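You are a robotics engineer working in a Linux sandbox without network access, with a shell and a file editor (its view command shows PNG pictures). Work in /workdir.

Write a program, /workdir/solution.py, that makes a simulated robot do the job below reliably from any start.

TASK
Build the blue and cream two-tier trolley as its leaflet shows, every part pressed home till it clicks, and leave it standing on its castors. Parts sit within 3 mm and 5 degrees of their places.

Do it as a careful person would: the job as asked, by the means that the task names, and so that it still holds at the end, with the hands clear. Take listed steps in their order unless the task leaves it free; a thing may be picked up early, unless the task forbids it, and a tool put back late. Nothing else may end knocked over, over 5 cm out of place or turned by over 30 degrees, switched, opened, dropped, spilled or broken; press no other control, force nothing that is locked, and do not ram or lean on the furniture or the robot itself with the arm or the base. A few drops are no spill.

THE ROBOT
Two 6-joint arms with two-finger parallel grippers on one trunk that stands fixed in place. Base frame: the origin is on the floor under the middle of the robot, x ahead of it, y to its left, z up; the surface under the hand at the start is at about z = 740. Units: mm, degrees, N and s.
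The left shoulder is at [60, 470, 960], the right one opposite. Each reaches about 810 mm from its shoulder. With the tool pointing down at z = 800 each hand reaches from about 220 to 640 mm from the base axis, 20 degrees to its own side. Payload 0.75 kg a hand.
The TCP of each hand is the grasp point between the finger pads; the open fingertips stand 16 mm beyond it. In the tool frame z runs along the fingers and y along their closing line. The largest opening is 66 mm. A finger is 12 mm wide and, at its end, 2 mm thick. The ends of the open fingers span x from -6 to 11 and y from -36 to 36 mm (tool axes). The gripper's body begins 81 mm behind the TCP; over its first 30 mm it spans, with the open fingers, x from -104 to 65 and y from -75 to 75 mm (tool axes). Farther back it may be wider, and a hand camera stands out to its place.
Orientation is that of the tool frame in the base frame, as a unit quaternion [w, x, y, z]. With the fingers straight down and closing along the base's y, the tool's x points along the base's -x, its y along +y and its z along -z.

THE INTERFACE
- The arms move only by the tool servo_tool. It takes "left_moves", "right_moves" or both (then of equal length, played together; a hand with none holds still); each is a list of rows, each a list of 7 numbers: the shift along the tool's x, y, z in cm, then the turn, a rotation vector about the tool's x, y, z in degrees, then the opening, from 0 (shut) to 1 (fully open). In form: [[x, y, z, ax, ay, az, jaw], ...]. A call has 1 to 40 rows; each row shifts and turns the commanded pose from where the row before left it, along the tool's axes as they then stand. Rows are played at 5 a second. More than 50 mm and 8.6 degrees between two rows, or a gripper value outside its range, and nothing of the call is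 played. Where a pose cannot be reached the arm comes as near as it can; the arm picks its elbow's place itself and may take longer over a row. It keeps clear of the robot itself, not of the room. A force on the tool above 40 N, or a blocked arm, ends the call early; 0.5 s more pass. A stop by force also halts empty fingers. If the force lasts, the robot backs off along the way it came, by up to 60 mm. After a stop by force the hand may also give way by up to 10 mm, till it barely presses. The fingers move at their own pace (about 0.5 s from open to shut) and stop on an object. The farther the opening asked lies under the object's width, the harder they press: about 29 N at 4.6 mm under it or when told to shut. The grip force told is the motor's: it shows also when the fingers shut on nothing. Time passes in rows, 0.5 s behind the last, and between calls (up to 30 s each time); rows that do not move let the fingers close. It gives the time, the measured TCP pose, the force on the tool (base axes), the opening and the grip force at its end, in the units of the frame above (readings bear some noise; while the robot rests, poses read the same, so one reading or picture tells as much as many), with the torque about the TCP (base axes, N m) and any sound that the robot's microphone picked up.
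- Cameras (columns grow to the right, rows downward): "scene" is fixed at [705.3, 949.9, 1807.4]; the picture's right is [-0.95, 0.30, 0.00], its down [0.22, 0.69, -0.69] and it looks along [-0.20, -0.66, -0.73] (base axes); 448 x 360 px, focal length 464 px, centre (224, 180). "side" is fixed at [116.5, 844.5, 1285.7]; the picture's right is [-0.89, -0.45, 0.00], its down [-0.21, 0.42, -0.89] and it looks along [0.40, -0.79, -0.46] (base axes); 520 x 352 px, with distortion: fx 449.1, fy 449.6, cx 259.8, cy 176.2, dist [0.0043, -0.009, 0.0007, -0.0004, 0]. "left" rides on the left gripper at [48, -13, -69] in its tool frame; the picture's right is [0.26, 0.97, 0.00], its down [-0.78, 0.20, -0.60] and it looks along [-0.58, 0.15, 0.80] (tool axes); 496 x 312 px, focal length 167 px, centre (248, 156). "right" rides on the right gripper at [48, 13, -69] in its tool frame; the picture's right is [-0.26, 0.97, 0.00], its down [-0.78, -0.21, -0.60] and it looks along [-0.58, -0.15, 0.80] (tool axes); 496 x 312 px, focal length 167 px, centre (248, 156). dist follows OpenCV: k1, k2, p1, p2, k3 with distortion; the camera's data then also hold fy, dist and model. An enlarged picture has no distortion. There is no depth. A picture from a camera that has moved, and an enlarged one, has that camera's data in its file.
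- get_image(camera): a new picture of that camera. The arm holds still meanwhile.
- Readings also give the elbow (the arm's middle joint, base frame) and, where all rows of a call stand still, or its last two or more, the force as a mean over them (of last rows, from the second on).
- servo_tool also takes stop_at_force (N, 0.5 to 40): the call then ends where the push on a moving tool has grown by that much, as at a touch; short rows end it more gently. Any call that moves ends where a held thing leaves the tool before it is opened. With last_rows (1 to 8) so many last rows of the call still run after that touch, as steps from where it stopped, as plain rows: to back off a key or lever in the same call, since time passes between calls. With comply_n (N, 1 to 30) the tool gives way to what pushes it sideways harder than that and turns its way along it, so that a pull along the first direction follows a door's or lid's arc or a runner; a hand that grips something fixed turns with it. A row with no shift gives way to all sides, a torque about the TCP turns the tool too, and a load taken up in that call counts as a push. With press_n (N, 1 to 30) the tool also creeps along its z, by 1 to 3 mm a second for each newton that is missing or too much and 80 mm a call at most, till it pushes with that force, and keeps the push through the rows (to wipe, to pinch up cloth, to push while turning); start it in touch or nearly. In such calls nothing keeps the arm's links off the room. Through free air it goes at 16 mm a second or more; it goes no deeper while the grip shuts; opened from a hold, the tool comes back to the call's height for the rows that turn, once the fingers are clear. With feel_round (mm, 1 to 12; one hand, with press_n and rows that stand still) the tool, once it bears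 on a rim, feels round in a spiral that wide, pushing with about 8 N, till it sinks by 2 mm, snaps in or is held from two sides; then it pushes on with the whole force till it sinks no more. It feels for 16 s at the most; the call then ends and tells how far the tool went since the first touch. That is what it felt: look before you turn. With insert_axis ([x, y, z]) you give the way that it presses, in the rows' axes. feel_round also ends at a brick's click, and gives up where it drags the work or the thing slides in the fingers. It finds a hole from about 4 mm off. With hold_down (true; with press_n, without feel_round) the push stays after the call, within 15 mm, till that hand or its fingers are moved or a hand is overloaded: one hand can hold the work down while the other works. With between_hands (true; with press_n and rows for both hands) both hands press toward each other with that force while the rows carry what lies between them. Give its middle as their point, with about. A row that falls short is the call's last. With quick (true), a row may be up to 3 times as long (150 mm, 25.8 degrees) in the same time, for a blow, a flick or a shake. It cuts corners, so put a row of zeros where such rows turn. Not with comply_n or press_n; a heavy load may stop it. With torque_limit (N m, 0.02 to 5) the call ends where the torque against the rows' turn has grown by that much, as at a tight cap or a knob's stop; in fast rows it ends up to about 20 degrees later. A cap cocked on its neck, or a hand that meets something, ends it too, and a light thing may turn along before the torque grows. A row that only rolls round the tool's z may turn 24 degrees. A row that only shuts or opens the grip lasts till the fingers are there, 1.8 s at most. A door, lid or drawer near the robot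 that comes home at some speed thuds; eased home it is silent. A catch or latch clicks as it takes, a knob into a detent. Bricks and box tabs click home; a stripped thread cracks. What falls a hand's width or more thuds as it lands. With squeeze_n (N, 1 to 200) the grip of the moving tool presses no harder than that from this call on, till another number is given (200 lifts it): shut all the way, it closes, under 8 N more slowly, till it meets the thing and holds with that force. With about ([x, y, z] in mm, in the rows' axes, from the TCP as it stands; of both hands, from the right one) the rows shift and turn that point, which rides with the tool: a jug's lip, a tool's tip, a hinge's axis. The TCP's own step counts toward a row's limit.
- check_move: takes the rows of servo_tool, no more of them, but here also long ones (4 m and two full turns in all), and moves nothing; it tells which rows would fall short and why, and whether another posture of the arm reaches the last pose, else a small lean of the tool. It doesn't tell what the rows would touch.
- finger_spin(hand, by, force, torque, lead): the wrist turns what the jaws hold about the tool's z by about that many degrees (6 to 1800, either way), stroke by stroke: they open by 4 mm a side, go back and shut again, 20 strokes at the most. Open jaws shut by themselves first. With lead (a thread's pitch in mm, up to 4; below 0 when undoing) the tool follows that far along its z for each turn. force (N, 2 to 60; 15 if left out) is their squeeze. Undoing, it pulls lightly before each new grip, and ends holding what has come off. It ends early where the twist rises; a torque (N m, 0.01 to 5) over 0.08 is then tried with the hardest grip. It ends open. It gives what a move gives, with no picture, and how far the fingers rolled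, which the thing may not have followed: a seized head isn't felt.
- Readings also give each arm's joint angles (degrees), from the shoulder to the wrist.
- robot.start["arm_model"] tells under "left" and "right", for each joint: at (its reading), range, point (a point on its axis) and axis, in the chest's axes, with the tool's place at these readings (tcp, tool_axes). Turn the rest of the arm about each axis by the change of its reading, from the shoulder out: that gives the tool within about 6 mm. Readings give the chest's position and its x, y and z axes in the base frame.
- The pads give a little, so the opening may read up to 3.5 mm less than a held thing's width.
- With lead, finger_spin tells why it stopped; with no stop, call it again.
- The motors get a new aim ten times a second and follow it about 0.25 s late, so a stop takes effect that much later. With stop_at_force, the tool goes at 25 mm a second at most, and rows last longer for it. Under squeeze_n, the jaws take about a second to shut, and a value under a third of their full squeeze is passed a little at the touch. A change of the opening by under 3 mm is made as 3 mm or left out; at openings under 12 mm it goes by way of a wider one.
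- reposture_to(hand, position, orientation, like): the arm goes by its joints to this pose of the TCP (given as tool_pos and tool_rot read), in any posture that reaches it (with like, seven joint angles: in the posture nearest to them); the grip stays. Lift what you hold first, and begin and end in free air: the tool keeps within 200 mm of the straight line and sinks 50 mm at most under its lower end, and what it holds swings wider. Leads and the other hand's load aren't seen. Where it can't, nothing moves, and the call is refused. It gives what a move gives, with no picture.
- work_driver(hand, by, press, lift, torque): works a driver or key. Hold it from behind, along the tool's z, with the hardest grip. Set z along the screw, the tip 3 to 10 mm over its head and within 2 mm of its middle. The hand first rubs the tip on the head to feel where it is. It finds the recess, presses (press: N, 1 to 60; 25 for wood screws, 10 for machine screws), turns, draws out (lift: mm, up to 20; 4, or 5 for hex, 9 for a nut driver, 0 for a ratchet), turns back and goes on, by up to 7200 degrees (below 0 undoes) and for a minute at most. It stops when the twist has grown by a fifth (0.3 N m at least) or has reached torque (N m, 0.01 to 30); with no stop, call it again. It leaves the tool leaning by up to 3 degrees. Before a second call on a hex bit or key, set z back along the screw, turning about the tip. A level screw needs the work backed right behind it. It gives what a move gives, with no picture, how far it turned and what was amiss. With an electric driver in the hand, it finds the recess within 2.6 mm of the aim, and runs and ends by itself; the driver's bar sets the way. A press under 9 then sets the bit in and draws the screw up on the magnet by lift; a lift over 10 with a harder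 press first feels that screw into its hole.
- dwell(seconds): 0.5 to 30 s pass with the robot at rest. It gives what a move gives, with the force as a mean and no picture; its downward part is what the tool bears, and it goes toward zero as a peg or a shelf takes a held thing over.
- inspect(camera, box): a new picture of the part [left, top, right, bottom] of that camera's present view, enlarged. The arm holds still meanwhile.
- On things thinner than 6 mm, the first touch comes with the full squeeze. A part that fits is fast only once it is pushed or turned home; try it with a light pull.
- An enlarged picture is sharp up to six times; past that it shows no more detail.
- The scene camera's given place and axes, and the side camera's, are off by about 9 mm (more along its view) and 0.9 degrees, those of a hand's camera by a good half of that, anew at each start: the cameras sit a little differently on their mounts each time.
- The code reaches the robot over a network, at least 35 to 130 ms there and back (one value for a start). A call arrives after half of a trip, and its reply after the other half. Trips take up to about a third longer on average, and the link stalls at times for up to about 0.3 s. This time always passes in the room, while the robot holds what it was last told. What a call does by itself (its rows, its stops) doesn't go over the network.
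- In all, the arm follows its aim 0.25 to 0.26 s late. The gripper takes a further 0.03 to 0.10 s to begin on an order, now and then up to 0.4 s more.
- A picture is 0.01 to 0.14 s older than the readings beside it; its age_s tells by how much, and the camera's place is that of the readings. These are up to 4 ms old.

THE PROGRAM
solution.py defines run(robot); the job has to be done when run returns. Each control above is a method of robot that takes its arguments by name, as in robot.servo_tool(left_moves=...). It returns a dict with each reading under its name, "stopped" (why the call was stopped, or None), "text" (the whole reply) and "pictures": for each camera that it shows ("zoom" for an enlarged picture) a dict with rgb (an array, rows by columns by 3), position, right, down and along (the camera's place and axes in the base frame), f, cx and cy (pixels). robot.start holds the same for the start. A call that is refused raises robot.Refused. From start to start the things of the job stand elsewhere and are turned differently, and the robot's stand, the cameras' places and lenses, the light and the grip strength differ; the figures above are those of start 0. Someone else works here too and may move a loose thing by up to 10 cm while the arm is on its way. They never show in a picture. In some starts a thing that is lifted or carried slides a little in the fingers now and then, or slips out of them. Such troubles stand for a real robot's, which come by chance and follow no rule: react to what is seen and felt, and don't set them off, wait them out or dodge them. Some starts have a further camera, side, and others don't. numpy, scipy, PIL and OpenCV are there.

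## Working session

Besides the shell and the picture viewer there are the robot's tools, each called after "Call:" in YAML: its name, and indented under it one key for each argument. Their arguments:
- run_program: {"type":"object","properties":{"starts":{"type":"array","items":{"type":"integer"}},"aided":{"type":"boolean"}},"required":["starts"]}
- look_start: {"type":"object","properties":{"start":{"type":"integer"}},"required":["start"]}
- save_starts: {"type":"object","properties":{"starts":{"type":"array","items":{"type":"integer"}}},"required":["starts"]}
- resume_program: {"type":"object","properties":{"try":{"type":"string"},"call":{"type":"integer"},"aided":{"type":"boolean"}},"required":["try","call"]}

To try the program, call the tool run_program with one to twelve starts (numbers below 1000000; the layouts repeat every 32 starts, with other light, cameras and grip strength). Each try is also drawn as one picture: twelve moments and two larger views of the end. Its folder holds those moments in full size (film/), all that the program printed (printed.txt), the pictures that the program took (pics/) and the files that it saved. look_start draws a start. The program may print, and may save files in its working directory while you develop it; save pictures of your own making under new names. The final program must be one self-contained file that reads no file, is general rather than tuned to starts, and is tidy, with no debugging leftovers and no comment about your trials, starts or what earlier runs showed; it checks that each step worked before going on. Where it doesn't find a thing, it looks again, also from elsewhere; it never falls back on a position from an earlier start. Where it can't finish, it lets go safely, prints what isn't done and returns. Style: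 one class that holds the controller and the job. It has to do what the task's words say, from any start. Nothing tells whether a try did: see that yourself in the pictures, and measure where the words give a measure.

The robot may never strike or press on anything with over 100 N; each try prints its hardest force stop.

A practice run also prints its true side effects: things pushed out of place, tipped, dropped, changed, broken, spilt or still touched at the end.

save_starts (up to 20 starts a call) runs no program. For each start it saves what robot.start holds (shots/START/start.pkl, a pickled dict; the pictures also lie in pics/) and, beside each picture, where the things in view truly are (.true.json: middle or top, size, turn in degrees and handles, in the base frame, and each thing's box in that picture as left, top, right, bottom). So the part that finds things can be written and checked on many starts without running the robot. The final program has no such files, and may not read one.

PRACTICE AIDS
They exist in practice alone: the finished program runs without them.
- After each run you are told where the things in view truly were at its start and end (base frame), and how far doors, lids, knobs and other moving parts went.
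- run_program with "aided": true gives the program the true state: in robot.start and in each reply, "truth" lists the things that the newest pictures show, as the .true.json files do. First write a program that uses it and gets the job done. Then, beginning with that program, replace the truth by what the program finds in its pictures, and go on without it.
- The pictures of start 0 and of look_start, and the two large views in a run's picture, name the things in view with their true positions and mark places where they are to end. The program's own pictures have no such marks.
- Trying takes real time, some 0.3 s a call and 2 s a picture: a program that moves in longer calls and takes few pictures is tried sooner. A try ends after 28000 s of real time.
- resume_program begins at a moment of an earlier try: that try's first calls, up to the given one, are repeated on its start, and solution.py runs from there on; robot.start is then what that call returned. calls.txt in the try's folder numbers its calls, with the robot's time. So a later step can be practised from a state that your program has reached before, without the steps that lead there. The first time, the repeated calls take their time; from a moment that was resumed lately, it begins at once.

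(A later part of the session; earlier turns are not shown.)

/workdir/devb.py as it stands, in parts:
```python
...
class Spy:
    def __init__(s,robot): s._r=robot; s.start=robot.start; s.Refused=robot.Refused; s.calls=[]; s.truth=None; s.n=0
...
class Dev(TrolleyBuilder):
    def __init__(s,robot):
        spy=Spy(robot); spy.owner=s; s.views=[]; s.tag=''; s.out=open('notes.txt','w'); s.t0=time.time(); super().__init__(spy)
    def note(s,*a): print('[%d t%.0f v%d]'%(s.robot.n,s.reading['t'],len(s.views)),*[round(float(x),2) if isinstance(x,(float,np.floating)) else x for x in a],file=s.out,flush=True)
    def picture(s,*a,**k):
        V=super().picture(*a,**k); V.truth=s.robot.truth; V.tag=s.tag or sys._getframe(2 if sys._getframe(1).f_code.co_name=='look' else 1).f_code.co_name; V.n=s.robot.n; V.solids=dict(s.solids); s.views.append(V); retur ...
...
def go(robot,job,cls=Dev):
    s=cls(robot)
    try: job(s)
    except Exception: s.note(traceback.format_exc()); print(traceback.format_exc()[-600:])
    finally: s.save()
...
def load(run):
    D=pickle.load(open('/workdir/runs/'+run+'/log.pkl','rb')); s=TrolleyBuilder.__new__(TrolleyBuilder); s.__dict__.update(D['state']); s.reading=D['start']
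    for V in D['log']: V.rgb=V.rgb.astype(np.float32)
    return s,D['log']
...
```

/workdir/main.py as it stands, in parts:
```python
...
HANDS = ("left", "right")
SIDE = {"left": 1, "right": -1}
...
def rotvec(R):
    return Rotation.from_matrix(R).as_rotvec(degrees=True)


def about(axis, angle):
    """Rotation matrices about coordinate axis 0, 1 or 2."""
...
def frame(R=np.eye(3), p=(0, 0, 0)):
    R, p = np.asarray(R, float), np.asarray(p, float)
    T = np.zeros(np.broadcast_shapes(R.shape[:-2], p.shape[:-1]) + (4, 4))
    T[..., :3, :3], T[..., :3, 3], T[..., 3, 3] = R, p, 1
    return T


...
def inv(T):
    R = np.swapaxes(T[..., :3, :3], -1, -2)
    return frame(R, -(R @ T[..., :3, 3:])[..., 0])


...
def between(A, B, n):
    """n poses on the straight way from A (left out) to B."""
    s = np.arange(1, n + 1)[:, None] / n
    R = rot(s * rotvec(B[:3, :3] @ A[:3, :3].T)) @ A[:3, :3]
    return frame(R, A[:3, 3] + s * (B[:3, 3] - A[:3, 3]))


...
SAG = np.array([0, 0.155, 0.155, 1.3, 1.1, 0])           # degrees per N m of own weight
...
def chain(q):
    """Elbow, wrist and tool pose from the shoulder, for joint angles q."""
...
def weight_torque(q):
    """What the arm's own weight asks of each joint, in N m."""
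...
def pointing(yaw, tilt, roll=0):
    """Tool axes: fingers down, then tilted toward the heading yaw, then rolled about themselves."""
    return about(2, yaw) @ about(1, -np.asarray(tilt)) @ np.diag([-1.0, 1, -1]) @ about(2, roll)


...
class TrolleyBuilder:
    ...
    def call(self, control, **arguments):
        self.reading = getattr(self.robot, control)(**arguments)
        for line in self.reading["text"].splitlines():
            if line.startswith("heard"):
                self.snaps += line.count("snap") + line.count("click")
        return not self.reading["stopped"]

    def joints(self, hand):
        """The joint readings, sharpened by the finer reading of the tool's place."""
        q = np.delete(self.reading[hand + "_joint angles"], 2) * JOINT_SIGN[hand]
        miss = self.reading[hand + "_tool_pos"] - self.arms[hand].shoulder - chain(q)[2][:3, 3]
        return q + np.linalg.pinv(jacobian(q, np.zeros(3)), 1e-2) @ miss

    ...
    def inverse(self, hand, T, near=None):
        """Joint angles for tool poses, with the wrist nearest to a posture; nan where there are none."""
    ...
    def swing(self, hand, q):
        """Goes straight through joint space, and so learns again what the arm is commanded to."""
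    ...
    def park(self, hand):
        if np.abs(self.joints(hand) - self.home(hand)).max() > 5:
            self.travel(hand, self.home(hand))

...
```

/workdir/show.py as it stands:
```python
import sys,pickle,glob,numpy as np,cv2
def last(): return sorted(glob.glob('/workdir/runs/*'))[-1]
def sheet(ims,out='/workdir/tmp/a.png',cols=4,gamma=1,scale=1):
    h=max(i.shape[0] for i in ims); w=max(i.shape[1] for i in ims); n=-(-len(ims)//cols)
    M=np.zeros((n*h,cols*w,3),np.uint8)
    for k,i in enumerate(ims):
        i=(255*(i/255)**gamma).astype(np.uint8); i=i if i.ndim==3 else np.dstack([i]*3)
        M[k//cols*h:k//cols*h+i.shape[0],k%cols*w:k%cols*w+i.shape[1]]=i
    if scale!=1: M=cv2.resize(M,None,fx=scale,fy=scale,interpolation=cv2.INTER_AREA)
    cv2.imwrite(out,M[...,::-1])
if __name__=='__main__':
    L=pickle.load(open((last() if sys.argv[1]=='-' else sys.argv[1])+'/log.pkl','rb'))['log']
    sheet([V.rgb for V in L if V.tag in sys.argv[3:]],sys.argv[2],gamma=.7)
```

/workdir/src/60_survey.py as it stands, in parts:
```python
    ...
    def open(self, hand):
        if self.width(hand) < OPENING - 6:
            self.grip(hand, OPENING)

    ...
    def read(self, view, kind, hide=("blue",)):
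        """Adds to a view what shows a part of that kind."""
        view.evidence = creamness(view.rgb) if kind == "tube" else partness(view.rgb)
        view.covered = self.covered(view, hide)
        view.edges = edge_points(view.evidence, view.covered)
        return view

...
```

View /workdir/tmp/a.png

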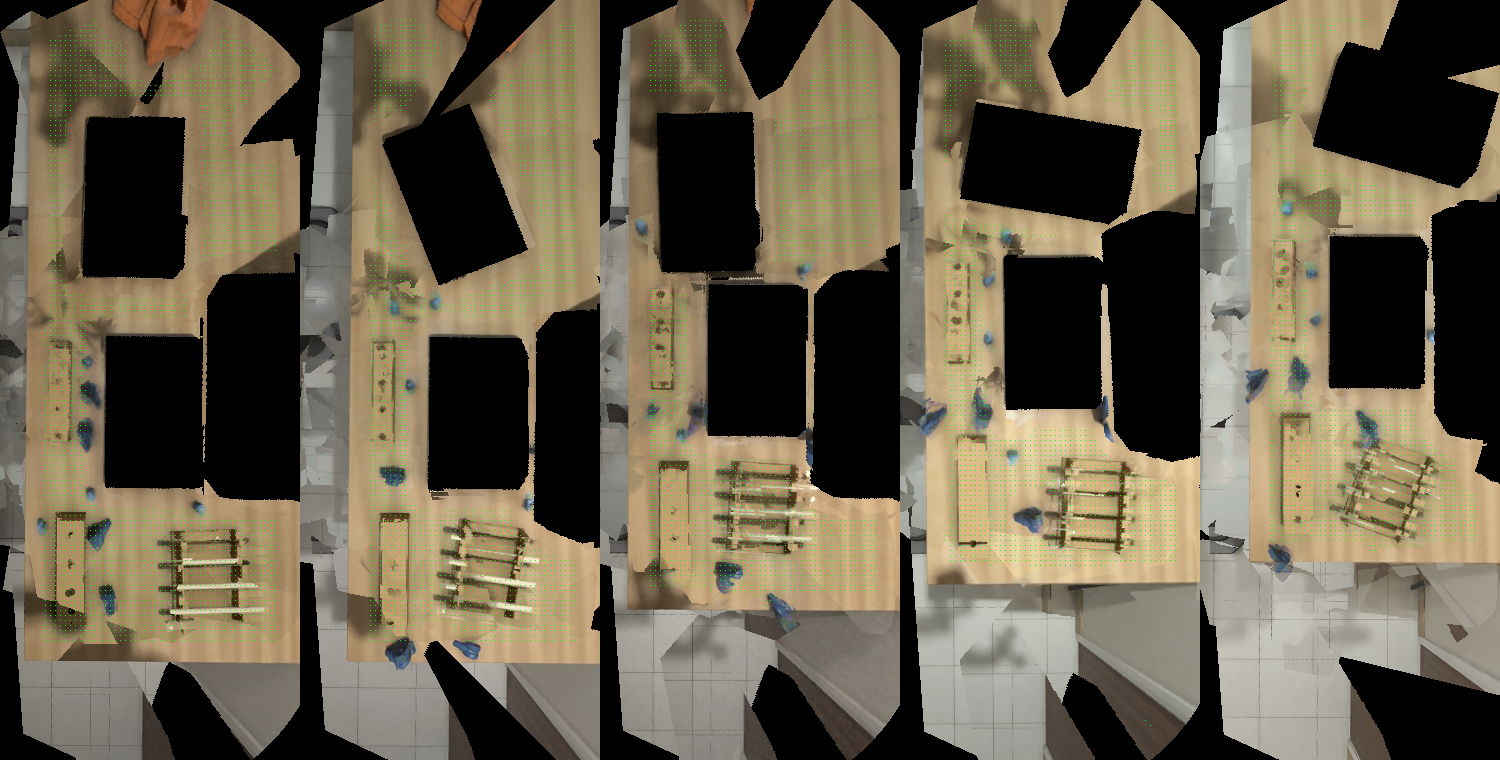

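```bash
cd /workdir; python3 - <<'E'
p='/workdir/devb.py'; s=open(p).read()
s=s.replace("s.t0=time.time(); super().__init__(spy)","s.t0=time.time()\n        if robot.start['t']>0: spy.start=pickle.load(open('/workdir/shots/0/start.pkl','rb'))\n        super().__init__(spy); s.reading=spy.start=robot.start")
open(p,'w').write(s)
E
```

```text
(no output)
```

Call:
resume_program:
  try: "014_start0"
  call: 113
  aided: true

```text
start 0: the program ran to its end; ended at 241 s after 92 calls; force stops 0; side effects: trolley castor3 wheel is still touched; picture: runs/016_start0/film.png
truly, at the start (base frame, mm): blue trolley tray middle [500.0, 10.0, 757.0], turned -90.0 degrees; blue castor middle [653.0, 357.0, 749.0], turned -80.0 degrees; blue castor middle [557.0, 454.0, 749.0], turned -161.0 degrees; blue castor middle [470.0, 187.0, 749.0], turned -168.0 degrees; blue castor middle [366.0, 138.0, 749.0], turned -135.0 degrees; cream tube middle [520.0, 388.0, 762.0], turned -90.0 degrees; cream tube middle [520.0, 343.0, 762.0], turned -90.0 degrees; cream tube middle [520.0, 298.0, 762.0], turned -90.0 degrees; cream tube middle [520.0, 253.0, 762.0], turned -90.0 degrees; cream trolley tray middle [480.0, -361.0, 757.0], turned -6.0 degrees; blue end cap middle [575.0, 190.0, 749.0], turned 80.0 degrees; blue end cap middle [374.0, 17.0, 749.0], turned -43.0 degrees; blue end cap middle [395.0, -175.0, 749.0], turned 48.0 degrees; blue end cap middle [269.0, -2.0, 749.0], turned 119.0 degrees; fourth blue castor swivel middle [382.0, 154.0, 755.0], turned to 0.3 degrees (shut 0.0, open 360.0); fourth blue castor wheel middle [386.0, 158.0, 756.0], turned to -2.8 degrees (shut 0.0, open 360.0)
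truly, at the end (base frame, mm): blue trolley tray middle [500.0, 10.0, 757.0], turned -90.0 degrees; blue castor middle [653.0, 357.0, 749.0], turned -80.0 degrees; blue castor middle [557.0, 454.0, 749.0], turned -161.0 degrees; blue castor middle [470.0, 187.0, 749.0], turned -168.0 degrees; blue castor middle [586.0, -127.0, 783.0], turned 28.0 degrees; cream tube middle [520.0, 388.0, 762.0], turned -90.0 degrees; cream tube middle [520.0, 343.0, 762.0], turned -90.0 degrees; cream tube middle [520.0, 298.0, 762.0], turned -90.0 degrees; cream tube middle [520.0, 253.0, 762.0], turned -90.0 degrees; cream trolley tray middle [480.0, -361.0, 757.0], turned -6.0 degrees; blue end cap middle [575.0, 190.0, 749.0], turned 80.0 degrees; blue end cap middle [374.0, 17.0, 749.0], turned -43.0 degrees; blue end cap middle [395.0, -175.0, 749.0], turned 48.0 degrees; blue end cap middle [269.0, -2.0, 749.0], turned 119.0 degrees; fourth blue castor wheel middle [579.0, -132.0, 811.0], turned to -84.1 degrees (shut 0.0, open 360.0); fourth blue castor swivel middle [581.0, -131.0, 805.0], turned to 2.9 degrees (shut 0.0, open 360.0)
truly, parts that move: fourth blue castor swivel turns from 0 (shut) to 360 (open) degrees: 0.3 at the start, -0 to 2.9 on the way, 2.9 at the end; fourth blue castor wheel turns from 0 (shut) to 360 (open) degrees: -2.8 at the start, -109 to -2.8 on the way, -84.1 at the end
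```

```bash
cd /workdir; cat runs/016*/notes.txt | cut -c1-220; python3 show.py - tmp/a.png w
```

```text
[123 t141 v3] examine castor 892.45 0.76 [390.44 152.78 755.4 ] [0.6  0.6  0.53] [-0.69  0.72 -0.03]
[127 t147 v4] last look 0.86 22.13 [-50.98  40.11  92.51  22.99  55.65  64.89]
[131 t153 v4] took wheel [22.6]
[132 t155 v4] lay [297. 140. 740.] 240.0 -18.15 [ -54.81   31.7   105.95   -2.35   45.64 -118.56]
[149 t178 v7] examine castor 977.24 0.82 [293.26 135.33 754.82] [-0.46 -0.71  0.52] [ 0.83 -0.56 -0.03]
[154 t186 v8] last look 0.6 27.51 [ 72.84  55.6   63.36 -17.67  35.21  29.06]
[158 t193 v8] took wheel [22.6]
[162 t198 v9] tray blue 137 [510.29  10.4  773.88] [ 0. -0. -1.] 89.98
[165 t202 v10] tray blue 109 [510.89  10.1  774.54] [-0. -0. -1.] 89.97
[166 t204 v10] MARK held
[177 t216 v12] 0 [-0.01 -0.09 -0.2 ] true axle-mouth [ 2.67  6.86 71.77] want [11.69  6.75 71.3 ] z [0.31 0.17 0.94]
[184 t224 v13] 1 [ 0.26  0.54 -0.26] true axle-mouth [ 3.05  7.83 44.78] want [11.69  6.75 44.3 ] z [0.3  0.17 0.94]
[187 t226 v14] 2 [1.49 1.15 3.74] true axle-mouth [ 3.03  7.36 43.78] want [ 9.96  5.75 39.3 ] z [0.3  0.17 0.94]
[190 t228 v15] 3 [1.89 0.37 0.53] true axle-mouth [-3.55  2.43 38.8 ] want [ 3.03  1.75 37.8 ] z [0.26 0.14 0.95]
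[193 t231 v16] 4 [1.71 0.52 1.17] true axle-mouth [-8.97 -0.61 38.13] want [-2.17 -1.25 36.3 ] z [0.13 0.07 0.99]
[196 t234 v17] 5 [ 0.61 -0.45  1.08] true axle-mouth [-14.96  -4.12  35.85] want [-7.36 -4.25 34.3 ] z [-0.05 -0.04  1.  ]
[199 t236 v18] 6 [2.01 0.38 3.89] true axle-mouth [-14.09  -3.75  35.78] want [-8.23 -4.75 31.3 ] z [-0.06 -0.05  1.  ]
[202 t238 v19] 7 [1.77 0.48 7.1 ] true axle-mouth [-14.1   -3.62  35.81] want [-7.36 -4.25 28.3 ] z [-0.06 -0.04  1.  ]
[205 t241 v20] 8 [ 4.91  2.34 12.69] true axle-mouth [-11.15  -1.58  36.69] want [-7.36 -4.25 23.3 ] z [0.01 0.   1.  ]
[205 t241 v20] real 54 s cpu 3 s
```

View /workdir/tmp/a.png

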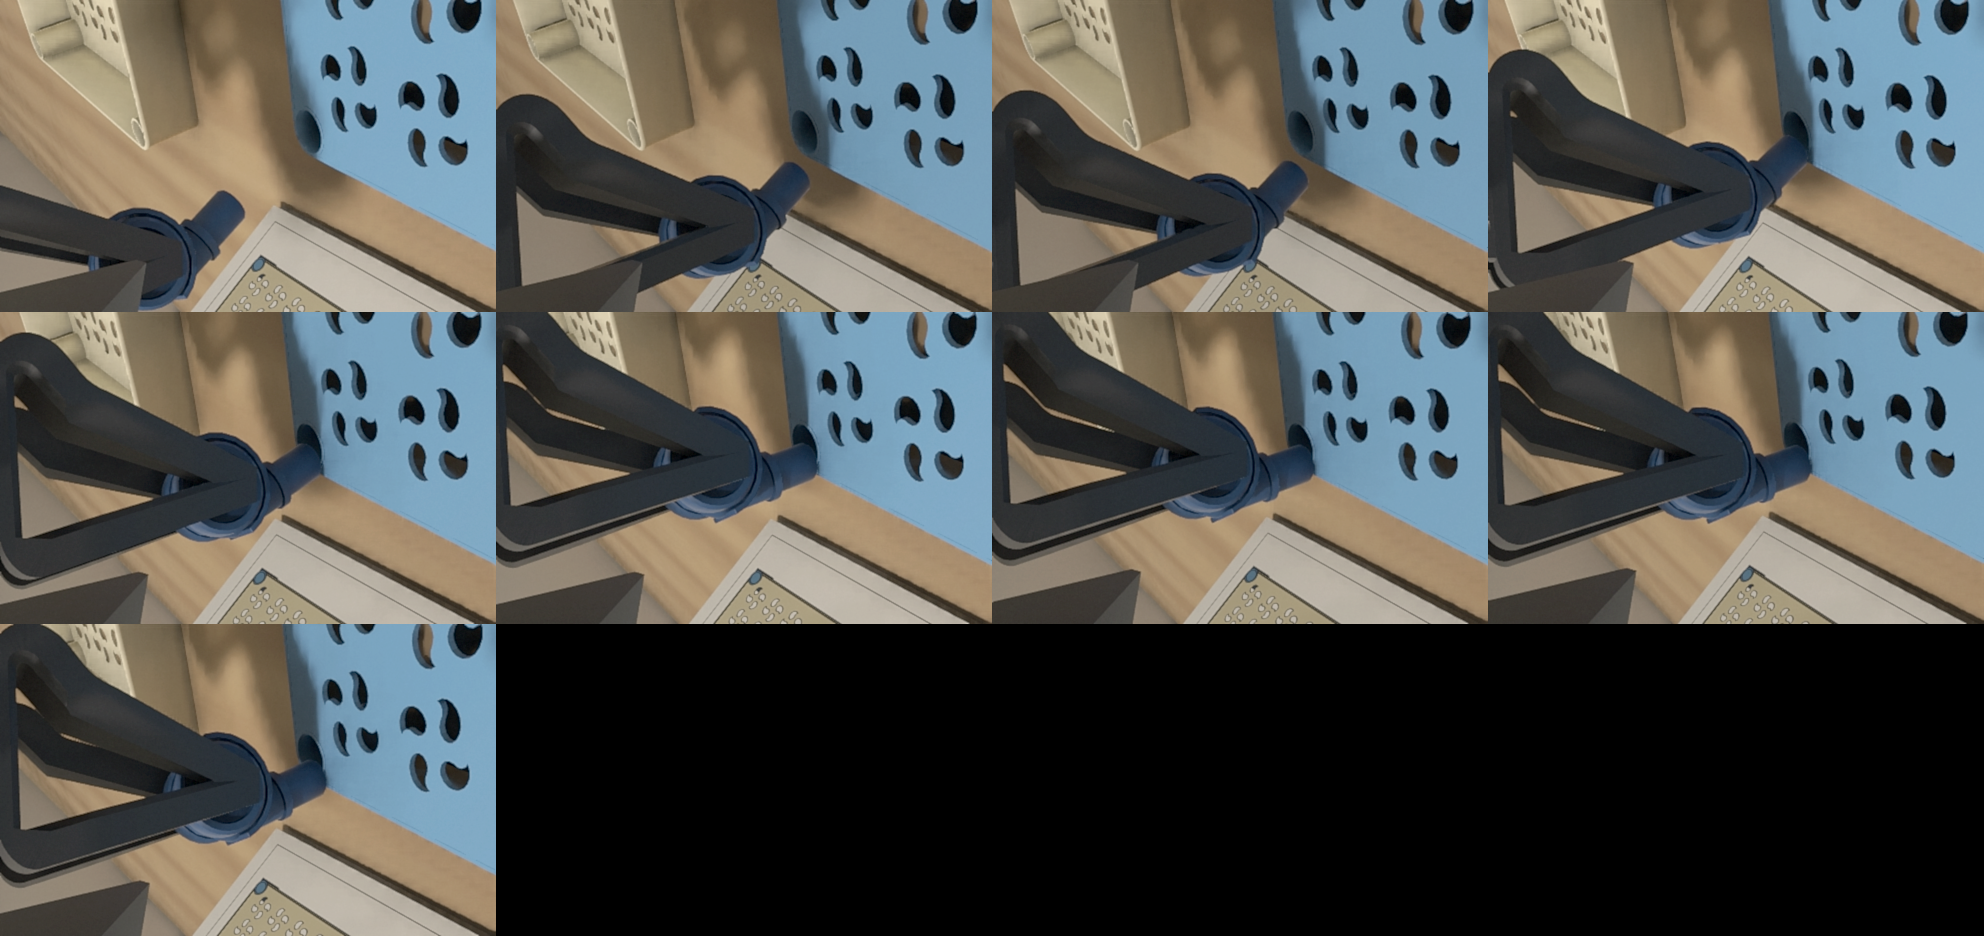

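```bash
cd /workdir; cat > solution.py <<'E'
import sys; sys.path.insert(0,'/workdir')
from devb import *
def job(s):
    rng=np.random.default_rng(1); data=[]
    for h in HANDS:
        arm=s.arms[h]
        for r,z,tilt,az,yaw in ((350,900,0,0,0),(520,900,0,-30,30),(680,900,30,-35,0),(560,1000,70,-30,-50),(700,950,80,-40,20)):
            az*=SIDE[h]; T=frame(pointing(az+yaw*SIDE[h],tilt),[*(arm.shoulder+about(2,az)@X*r)[:2],z])
            if T[0,3]>560: T[0,3]=560
            q=s.inverse(h,T)
            if np.isnan(q).any(): continue
            s.swing(h,q); s.call('dwell',seconds=.5); c0=q-SAG*weight_torque(q); sg=rng.choice([-1,1],6); sg[1]=1; sg[2]=1
            for k,a in enumerate((2,-2,-2.5,-1,0,1,2,2.2,2.2)):
                c=c0+a*sg*np.array([.6,.8,.8,1,1,1]); D=inv(chain(arm.command)[2])@chain(c)[2]; P=np.r_[[np.eye(4)],between(np.eye(4),D,3)]; M=inv(P[:-1])@P[1:]
                before=s.joints(h)
                s.call('servo_tool',**{h+'_moves':np.c_[M[:,:3,3]/10,rotvec(M[:,:3,:3]),np.ones(3)].tolist()+[[0]*6+[1]]*(2 if k<8 else 20)}); arm.command=c
                data.append((h,k,c,before,s.joints(h),s.reading['t']))
        s.park(h)
    pickle.dump(data,open('fric.pkl','wb'))
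def run(robot): go(robot,job)
E
```

```text
(no output)
```

Call:
run_program:
  starts: [0,3,7]

```text
start 0: the program ran to its end; ended at 214 s after 112 calls; force stops 0; side effects: none; picture: runs/017_start0/film.png
truly, at the start (base frame, mm): blue trolley tray middle [500.0, 10.0, 757.0], turned -90.0 degrees; blue castor middle [653.0, 357.0, 749.0], turned -80.0 degrees; blue castor middle [557.0, 454.0, 749.0], turned -161.0 degrees; blue castor middle [470.0, 187.0, 749.0], turned -168.0 degrees; blue castor middle [366.0, 138.0, 749.0], turned -135.0 degrees; cream tube middle [520.0, 388.0, 762.0], turned -90.0 degrees; cream tube middle [520.0, 343.0, 762.0], turned -90.0 degrees; cream tube middle [520.0, 298.0, 762.0], turned -90.0 degrees; cream tube middle [520.0, 253.0, 762.0], turned -90.0 degrees; cream trolley tray middle [480.0, -361.0, 757.0], turned -6.0 degrees; blue end cap middle [575.0, 190.0, 749.0], turned 80.0 degrees; blue end cap middle [374.0, 17.0, 749.0], turned -43.0 degrees; blue end cap middle [395.0, -175.0, 749.0], turned 48.0 degrees; blue end cap middle [269.0, -2.0, 749.0], turned 119.0 degrees; fourth blue castor swivel middle [382.0, 154.0, 755.0], turned to 0.3 degrees (shut 0.0, open 360.0); fourth blue castor wheel middle [386.0, 158.0, 756.0], turned to -2.8 degrees (shut 0.0, open 360.0)
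truly, at the end (base frame, mm): blue trolley tray middle [500.0, 10.0, 757.0], turned -90.0 degrees; blue castor middle [653.0, 357.0, 749.0], turned -80.0 degrees; blue castor middle [557.0, 454.0, 749.0], turned -161.0 degrees; blue castor middle [470.0, 187.0, 749.0], turned -168.0 degrees; blue castor middle [366.0, 138.0, 749.0], turned -135.0 degrees; cream tube middle [520.0, 388.0, 762.0], turned -90.0 degrees; cream tube middle [520.0, 343.0, 762.0], turned -90.0 degrees; cream tube middle [520.0, 298.0, 762.0], turned -90.0 degrees; cream tube middle [520.0, 253.0, 762.0], turned -90.0 degrees; cream trolley tray middle [480.0, -361.0, 757.0], turned -6.0 degrees; blue end cap middle [575.0, 190.0, 749.0], turned 80.0 degrees; blue end cap middle [374.0, 17.0, 749.0], turned -43.0 degrees; blue end cap middle [395.0, -175.0, 749.0], turned 48.0 degrees; blue end cap middle [269.0, -2.0, 749.0], turned 119.0 degrees; castor block middle [345.0, 320.0, 751.0], turned -90.0 degrees; tube rest middle [520.0, 320.0, 751.0], turned -90.0 degrees
truly, parts that move: fourth blue castor swivel turns from 0 (shut) to 360 (open) degrees: 0.3 at the start, 0.3 to 0.3 on the way, 0.3 at the end; fourth blue castor wheel turns from 0 (shut) to 360 (open) degrees: -2.8 at the start, -2.8 to -2.8 on the way, -2.8 at the end; second blue castor swivel turns from 0 (shut) to 360 (open) degrees: 0.3 at the start, 0.3 to 0.3 on the way, 0.3 at the end; second blue castor wheel turns from 0 (shut) to 360 (open) degrees: -1.9 at the start, -1.9 to -1.9 on the way, -1.9 at the end; third blue castor wheel turns from 0 (shut) to 360 (open) degrees: -1.9 at the start, -1.9 to -1.9 on the way, -1.9 at the end; third blue castor swivel turns from 0 (shut) to 360 (open) degrees: 0.3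 at the start, 0.3 to 0.3 on the way, 0.3 at the end

start 3: the program ran to its end; ended at 215 s after 112 calls; force stops 0; side effects: none; picture: runs/017_start3/film.png
truly, at the start (base frame, mm): blue trolley tray middle [500.0, 60.0, 757.0], turned -90.0 degrees; blue castor middle [330.0, 157.0, 749.0], turned 35.0 degrees; blue castor middle [295.0, 193.0, 752.0], turned -2.0 degrees; blue castor middle [287.0, 371.0, 749.0], turned 89.0 degrees; blue castor middle [415.0, 481.0, 749.0], turned 25.0 degrees; cream tube middle [600.0, 473.0, 762.0], turned -101.0 degrees; cream tube middle [591.0, 429.0, 762.0], turned -101.0 degrees; cream tube middle [582.0, 385.0, 762.0], turned -101.0 degrees; cream tube middle [573.0, 341.0, 762.0], turned -101.0 degrees; cream trolley tray middle [515.0, -365.0, 757.0], turned 76.0 degrees; blue end cap middle [383.0, 127.0, 749.0], turned -136.0 degrees; blue end cap middle [275.0, -146.0, 749.0], turned -50.0 degrees; blue end cap middle [528.0, -169.0, 749.0], turned 97.0 degrees; blue end cap middle [377.0, -55.0, 749.0], turned -151.0 degrees; first blue castor swivel middle [312.0, 145.0, 755.0], turned to -0.1 degrees (shut 0.0, open 360.0); first blue castor wheel middle [307.0, 141.0, 756.0], turned to -8.0 degrees (shut 0.0, open 360.0)
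truly, at the end (base frame, mm): blue trolley tray middle [500.0, 60.0, 757.0], turned -90.0 degrees; blue castor middle [330.0, 157.0, 749.0], turned 35.0 degrees; blue castor middle [295.0, 193.0, 752.0], turned -2.0 degrees; blue castor middle [287.0, 371.0, 749.0], turned 89.0 degrees; blue castor middle [415.0, 481.0, 749.0], turned 25.0 degrees; cream tube middle [600.0, 473.0, 762.0], turned -101.0 degrees; cream tube middle [591.0, 429.0, 762.0], turned -101.0 degrees; cream tube middle [582.0, 385.0, 762.0], turned -101.0 degrees; cream tube middle [573.0, 341.0, 762.0], turned -101.0 degrees; cream trolley tray middle [515.0, -365.0, 757.0], turned 76.0 degrees; blue end cap middle [383.0, 127.0, 749.0], turned -136.0 degrees; blue end cap middle [275.0, -146.0, 749.0], turned -50.0 degrees; blue end cap middle [528.0, -169.0, 749.0], turned 97.0 degrees; blue end cap middle [377.0, -55.0, 749.0], turned -151.0 degrees; third blue castor wheel middle [287.0, 343.0, 756.0], turned to -1.9 degrees (shut 0.0, open 360.0); third blue castor swivel middle [287.0, 349.0, 755.0], turned to 0.3 degrees (shut 0.0, open 360.0)
truly, parts that move: first blue castor swivel turns from 0 (shut) to 360 (open) degrees: -0.1 at the start, -0.1 to -0.1 on the way, -0.1 at the end; first blue castor wheel turns from 0 (shut) to 360 (open) degrees: -8 at the start, -8 to -8 on the way, -8 at the end; fourth blue castor wheel turns from 0 (shut) to 360 (open) degrees: -3.7 at the start, -3.7 to -3.7 on the way, -3.7 at the end; fourth blue castor swivel turns from 0 (shut) to 360 (open) degrees: 0.4 at the start, 0.4 to 0.4 on the way, 0.4 at the end; third blue castor wheel turns from 0 (shut) to 360 (open) degrees: -1.9 at the start, -1.9 to -1.9 on the way, -1.9 at the end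; third blue castor swivel turns from 0 (shut) to 360 (open) degrees: 0.3 at the start, 0.3 to 0.3 on the way, 0.3 at the end

start 7: the program ran to its end; ended at 217 s after 112 calls; force stops 0; side effects: none; picture: runs/017_start7/film.png
truly, at the start (base frame, mm): blue trolley tray middle [500.0, 10.0, 757.0], turned -90.0 degrees; blue castor middle [389.0, 64.0, 752.0], turned -25.0 degrees; blue castor middle [296.0, 246.0, 748.0], turned 111.0 degrees; blue castor middle [281.0, 326.0, 749.0], turned -95.0 degrees; blue castor middle [419.0, 375.0, 749.0], turned 28.0 degrees; cream tube middle [593.0, 418.0, 762.0], turned -82.0 degrees; cream tube middle [599.0, 373.0, 762.0], turned -82.0 degrees; cream tube middle [606.0, 329.0, 762.0], turned -82.0 degrees; cream tube middle [612.0, 284.0, 762.0], turned -82.0 degrees; cream trolley tray middle [488.0, -308.0, 757.0], turned -4.0 degrees; blue end cap middle [277.0, -267.0, 749.0], turned 34.0 degrees; blue end cap middle [380.0, -37.0, 749.0], turned -10.0 degrees; blue end cap middle [308.0, -176.0, 749.0], turned 167.0 degrees; blue end cap middle [304.0, 162.0, 749.0], turned 53.0 degrees; cap strip middle [320.0, -30.0, 747.0], turned -90.0 degrees; first blue castor wheel middle [369.0, 43.0, 752.0], turned to 35.4 degrees (shut 0.0, open 360.0)
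truly, at the end (base frame, mm): blue trolley tray middle [500.0, 10.0, 757.0], turned -90.0 degrees; blue castor middle [389.0, 64.0, 752.0], turned -25.0 degrees; blue castor middle [296.0, 246.0, 748.0], turned 111.0 degrees; blue castor middle [281.0, 326.0, 749.0], turned -95.0 degrees; blue castor middle [419.0, 375.0, 749.0], turned 28.0 degrees; cream tube middle [593.0, 418.0, 762.0], turned -82.0 degrees; cream tube middle [599.0, 373.0, 762.0], turned -82.0 degrees; cream tube middle [606.0, 329.0, 762.0], turned -82.0 degrees; cream tube middle [612.0, 284.0, 762.0], turned -82.0 degrees; cream trolley tray middle [488.0, -308.0, 757.0], turned -4.0 degrees; blue end cap middle [277.0, -267.0, 749.0], turned 34.0 degrees; blue end cap middle [380.0, -37.0, 749.0], turned -10.0 degrees; blue end cap middle [308.0, -176.0, 749.0], turned 167.0 degrees; blue end cap middle [304.0, 162.0, 749.0], turned 53.0 degrees; third blue castor wheel middle [283.0, 354.0, 756.0], turned to -1.9 degrees (shut 0.0, open 360.0); third blue castor swivel middle [283.0, 347.0, 755.0], turned to 0.3 degrees (shut 0.0, open 360.0)
truly, parts that move: first blue castor wheel turns from 0 (shut) to 360 (open) degrees: 35.4 at the start, 35.4 to 35.4 on the way, 35.4 at the end; fourth blue castor swivel turns from 0 (shut) to 360 (open) degrees: 0.3 at the start, 0.3 to 0.3 on the way, 0.3 at the end; fourth blue castor wheel turns from 0 (shut) to 360 (open) degrees: -2.8 at the start, -2.8 to -2.8 on the way, -2.8 at the end; first blue castor swivel turns from 0 (shut) to 360 (open) degrees: -0 at the start, -0 to -0 on the way, -0 at the end; third blue castor wheel turns from 0 (shut) to 360 (open) degrees: -1.9 at the start, -1.9 to -1.9 on the way, -1.9 at the end; third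 blue castor swivel turns from 0 (shut) to 360 (open) degrees: 0.3 at the start, 0.3 to 0.3 on the way, 0.3 at the end
```

```bash
cd /workdir; cat > tmp/t3.py <<'E'
import sys; sys.path.insert(0,'/workdir')
from devb import *
for st in (0,3,7):
    D=pickle.load(open('/workdir/runs/017_start%d/fric.pkl'%st,'rb'))
    for i in range(0,len(D),9):
        d=D[i:i+9]; e=np.array([x[2]-x[4] for x in d]); sg=np.sign(d[0][2]-d[1][2]); g=weight_torque(d[4][4])
        up=(e[6]+e[7])/2; dn=(e[1]+e[2])/2
        print(st,d[0][0][0],'g',g[1:5],'fr',(up-dn)/2*sg,'mid',(up+dn)/2+SAG*g,'creep',((e[8]-e[7])*sg)[:3])
    if st==0: print(np.array([(x[2]-x[4]+SAG*weight_torque(x[4])) for x in D[18:27]]))
E
python3 tmp/t3.py
```

```text
0 l g [4.83 3.07 0.   0.01] fr [0.26 0.44 0.44 0.15 0.13 0.23] mid [ 0.06 -0.05 -0.07 -0.06  0.09  0.02] creep [-0.11  0.02 -0.14]
0 l g [7.89 3.47 0.   0.01] fr [0.25 0.61 0.38 0.16 0.06 0.2 ] mid [-0.04 -0.19  0.24  0.04 -0.26 -0.1 ] creep [-0.04 -0.03 -0.13]
0 l g [ 8.46  3.71 -0.02  0.27] fr [ 0.07  0.98 -0.37  0.2   0.42  0.5 ] mid [ 0.05 -0.2   0.42 -0.09 -0.04  0.19] creep [-0.01 -0.11  0.07]
0 l g [ 7.11  3.39  0.41 -0.16] fr [ 0.17  0.68  0.67 -0.03  0.14  0.45] mid [ 0.05  0.01 -0.19  0.27 -0.06 -0.19] creep [-0.02 -0.08 -0.12]
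0 l g [ 8.2   3.45 -0.22  0.35] fr [ 0.22  0.68  0.49 -0.15  0.15 -0.07] mid [ 0.01  0.21 -0.42 -0.28  0.18  0.18] creep [-0.04 -0.07 -0.1 ]
0 r g [ 4.86  3.09 -0.    0.01] fr [ 0.26  0.64  0.28  0.22 -0.08  0.2 ] mid [ 0.11 -0.24  0.15 -0.08 -0.07  0.2 ] creep [-0.08 -0.06 -0.14]
0 r g [ 7.89  3.47 -0.    0.01] fr [0.29 0.76 0.45 0.14 0.02 0.38] mid [-0.02 -0.01 -0.09 -0.   -0.07 -0.18] creep [-0.05 -0.06 -0.01]
0 r g [8.46 3.71 0.02 0.27] fr [0.13 0.65 0.99 0.12 0.41 0.37] mid [ 0.02  0.18 -0.68  0.16  0.63  0.03] creep [-0.   -0.06 -0.14]
0 r g [ 7.14  3.4  -0.41 -0.15] fr [ 0.2   0.72  0.17 -0.09 -0.09  0.5 ] mid [ 0.05  0.12 -0.11 -0.16 -0.07  0.09] creep [-0.05 -0.01 -0.17]
0 r g [8.22 3.47 0.22 0.34] fr [ 0.26  0.63  0.54 -0.05 -0.08 -0.1 ] mid [-0.07  0.09 -0.2   0.19  0.23  0.14] creep [-0.06 -0.02 -0.14]
[[-0.27  0.96  0.12 -0.08  0.47  0.09]
 [ 0.09 -1.4   0.99  0.   -0.7  -0.21]
 [ 0.15 -0.94  0.6   0.19 -0.17 -0.41]
 [-0.14  0.36 -0.3  -0.3   0.61  0.09]
 [-0.07  0.79  0.35 -0.48  0.25  0.59]
 [-0.1   0.9   0.04 -0.57  0.32  0.79]
 [-0.02  0.79  0.02 -0.37  0.59  0.69]
 [-0.    0.76  0.06 -0.16  0.06  0.69]
 [ 0.01  0.66  0.13 -0.15  0.12  0.59]]
3 l g [ 4.81  3.07 -0.    0.01] fr [ 0.33  0.65  0.15  0.16 -0.12  0.2 ] mid [-0.01 -0.08 -0.02  0.02  0.03 -0.15] creep [-0.   -0.07 -0.06]
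3 l g [ 7.9   3.47 -0.    0.01] fr [0.27 0.67 0.34 0.11 0.08 0.23] mid [ 0.02  0.03  0.05 -0.03 -0.07 -0.07] creep [-0.05 -0.09 -0.1 ]
3 l g [ 8.47  3.71 -0.02  0.27] fr [0.2  0.72 0.46 0.3  0.06 0.43] mid [-0.   -0.11 -0.04 -0.06  0.04  0.05] creep [-0.07 -0.08 -0.05]
3 l g [ 7.11  3.39  0.41 -0.16] fr [0.3  0.75 0.23 0.19 0.1  0.25] mid [-0.08 -0.15  0.02  0.18 -0.23  0.01] creep [-0.06 -0.08 -0.08]
3 l g [ 8.2   3.46 -0.22  0.35] fr [0.21 0.89 0.37 0.05 0.28 0.1 ] mid [ 0.07 -0.06  0.04  0.28 -0.12 -0.31] creep [-0.03 -0.07 -0.12]
3 r g [4.81 3.07 0.   0.01] fr [0.32 0.66 0.34 0.23 0.01 0.25] mid [ 0.    0.   -0.11  0.08  0.04  0.05] creep [-0.06 -0.05 -0.07]
3 r g [ 7.91  3.47 -0.    0.01] fr [ 0.32  0.83  0.28  0.2  -0.08  0.23] mid [-0.06  0.13 -0.41  0.1   0.26 -0.03] creep [-0.04 -0.05 -0.07]
3 r g [8.44 3.71 0.01 0.27] fr [0.29 0.75 0.59 0.13 0.27 0.25] mid [-0.07  0.05 -0.21 -0.01  0.07  0.03] creep [-0.03 -0.15 -0.02]
3 r g [ 7.11  3.39 -0.41 -0.16] fr [0.39 0.65 0.39 0.15 0.1  0.25] mid [ 0.04  0.02 -0.24 -0.1   0.03  0.09] creep [-0.07 -0.02 -0.11]
3 r g [8.19 3.46 0.22 0.35] fr [ 0.43  0.81  0.4  -0.2   0.21 -0.22] mid [ 0.01 -0.04 -0.01 -0.08  0.1   0.23] creep [-0.08 -0.06 -0.1 ]
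7 l g [4.83 3.08 0.   0.01] fr [0.24 0.58 0.44 0.08 0.03 0.3 ] mid [-0.   -0.11 -0.02  0.03 -0.03 -0.15] creep [-0.07 -0.01 -0.12]
7 l g [ 7.9   3.47 -0.    0.01] fr [0.19 0.75 0.35 0.13 0.24 0.25] mid [ 0.   -0.13  0.07  0.02 -0.15  0.  ] creep [-0.04 -0.08 -0.01]
7 l g [ 8.46  3.71 -0.02  0.27] fr [0.21 0.77 0.46 0.1  0.01 0.28] mid [ 0.1   0.02 -0.2  -0.16  0.2   0.19] creep [-0.04 -0.05 -0.07]
7 l g [ 7.12  3.4   0.41 -0.15] fr [0.22 0.82 0.28 0.29 0.14 0.1 ] mid [-0.06 -0.1   0.01  0.05 -0.08  0.07] creep [-0.03 -0.19 -0.03]
7 l g [ 8.19  3.45 -0.22  0.35] fr [ 0.24  0.72  0.48 -0.13 -0.05 -0.28] mid [ 0.05 -0.1  -0.19 -0.22  0.22  0.1 ] creep [-0.05 -0.06 -0.14]
7 r g [ 4.83  3.08 -0.    0.01] fr [ 0.3   0.63  0.28  0.1  -0.04  0.38] mid [-0.05 -0.12  0.09  0.05 -0.17  0.02] creep [-0.06 -0.01 -0.11]
7 r g [7.89 3.47 0.   0.01] fr [ 0.28  0.92  0.13  0.14 -0.16  0.48] mid [ 0.03  0.04 -0.1  -0.06 -0.01  0.07] creep [-0.09 -0.08 -0.18]
7 r g [8.45 3.71 0.01 0.27] fr [0.3  0.81 0.38 0.1  0.04 0.22] mid [ 0.04 -0.2   0.2  -0.24 -0.27  0.26] creep [-0.06 -0.05 -0.11]
7 r g [ 7.12  3.39 -0.41 -0.16] fr [0.29 0.66 0.47 0.25 0.16 0.3 ] mid [-0.02 -0.05 -0.21 -0.25  0.02  0.13] creep [-0.02 -0.07 -0.07]
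7 r g [8.2  3.46 0.22 0.35] fr [0.28 0.82 0.47 0.08 0.14 0.13] mid [-0.02 -0.03 -0.11  0.03  0.15  0.1 ] creep [-0.02 -0.07 -0.11]
```

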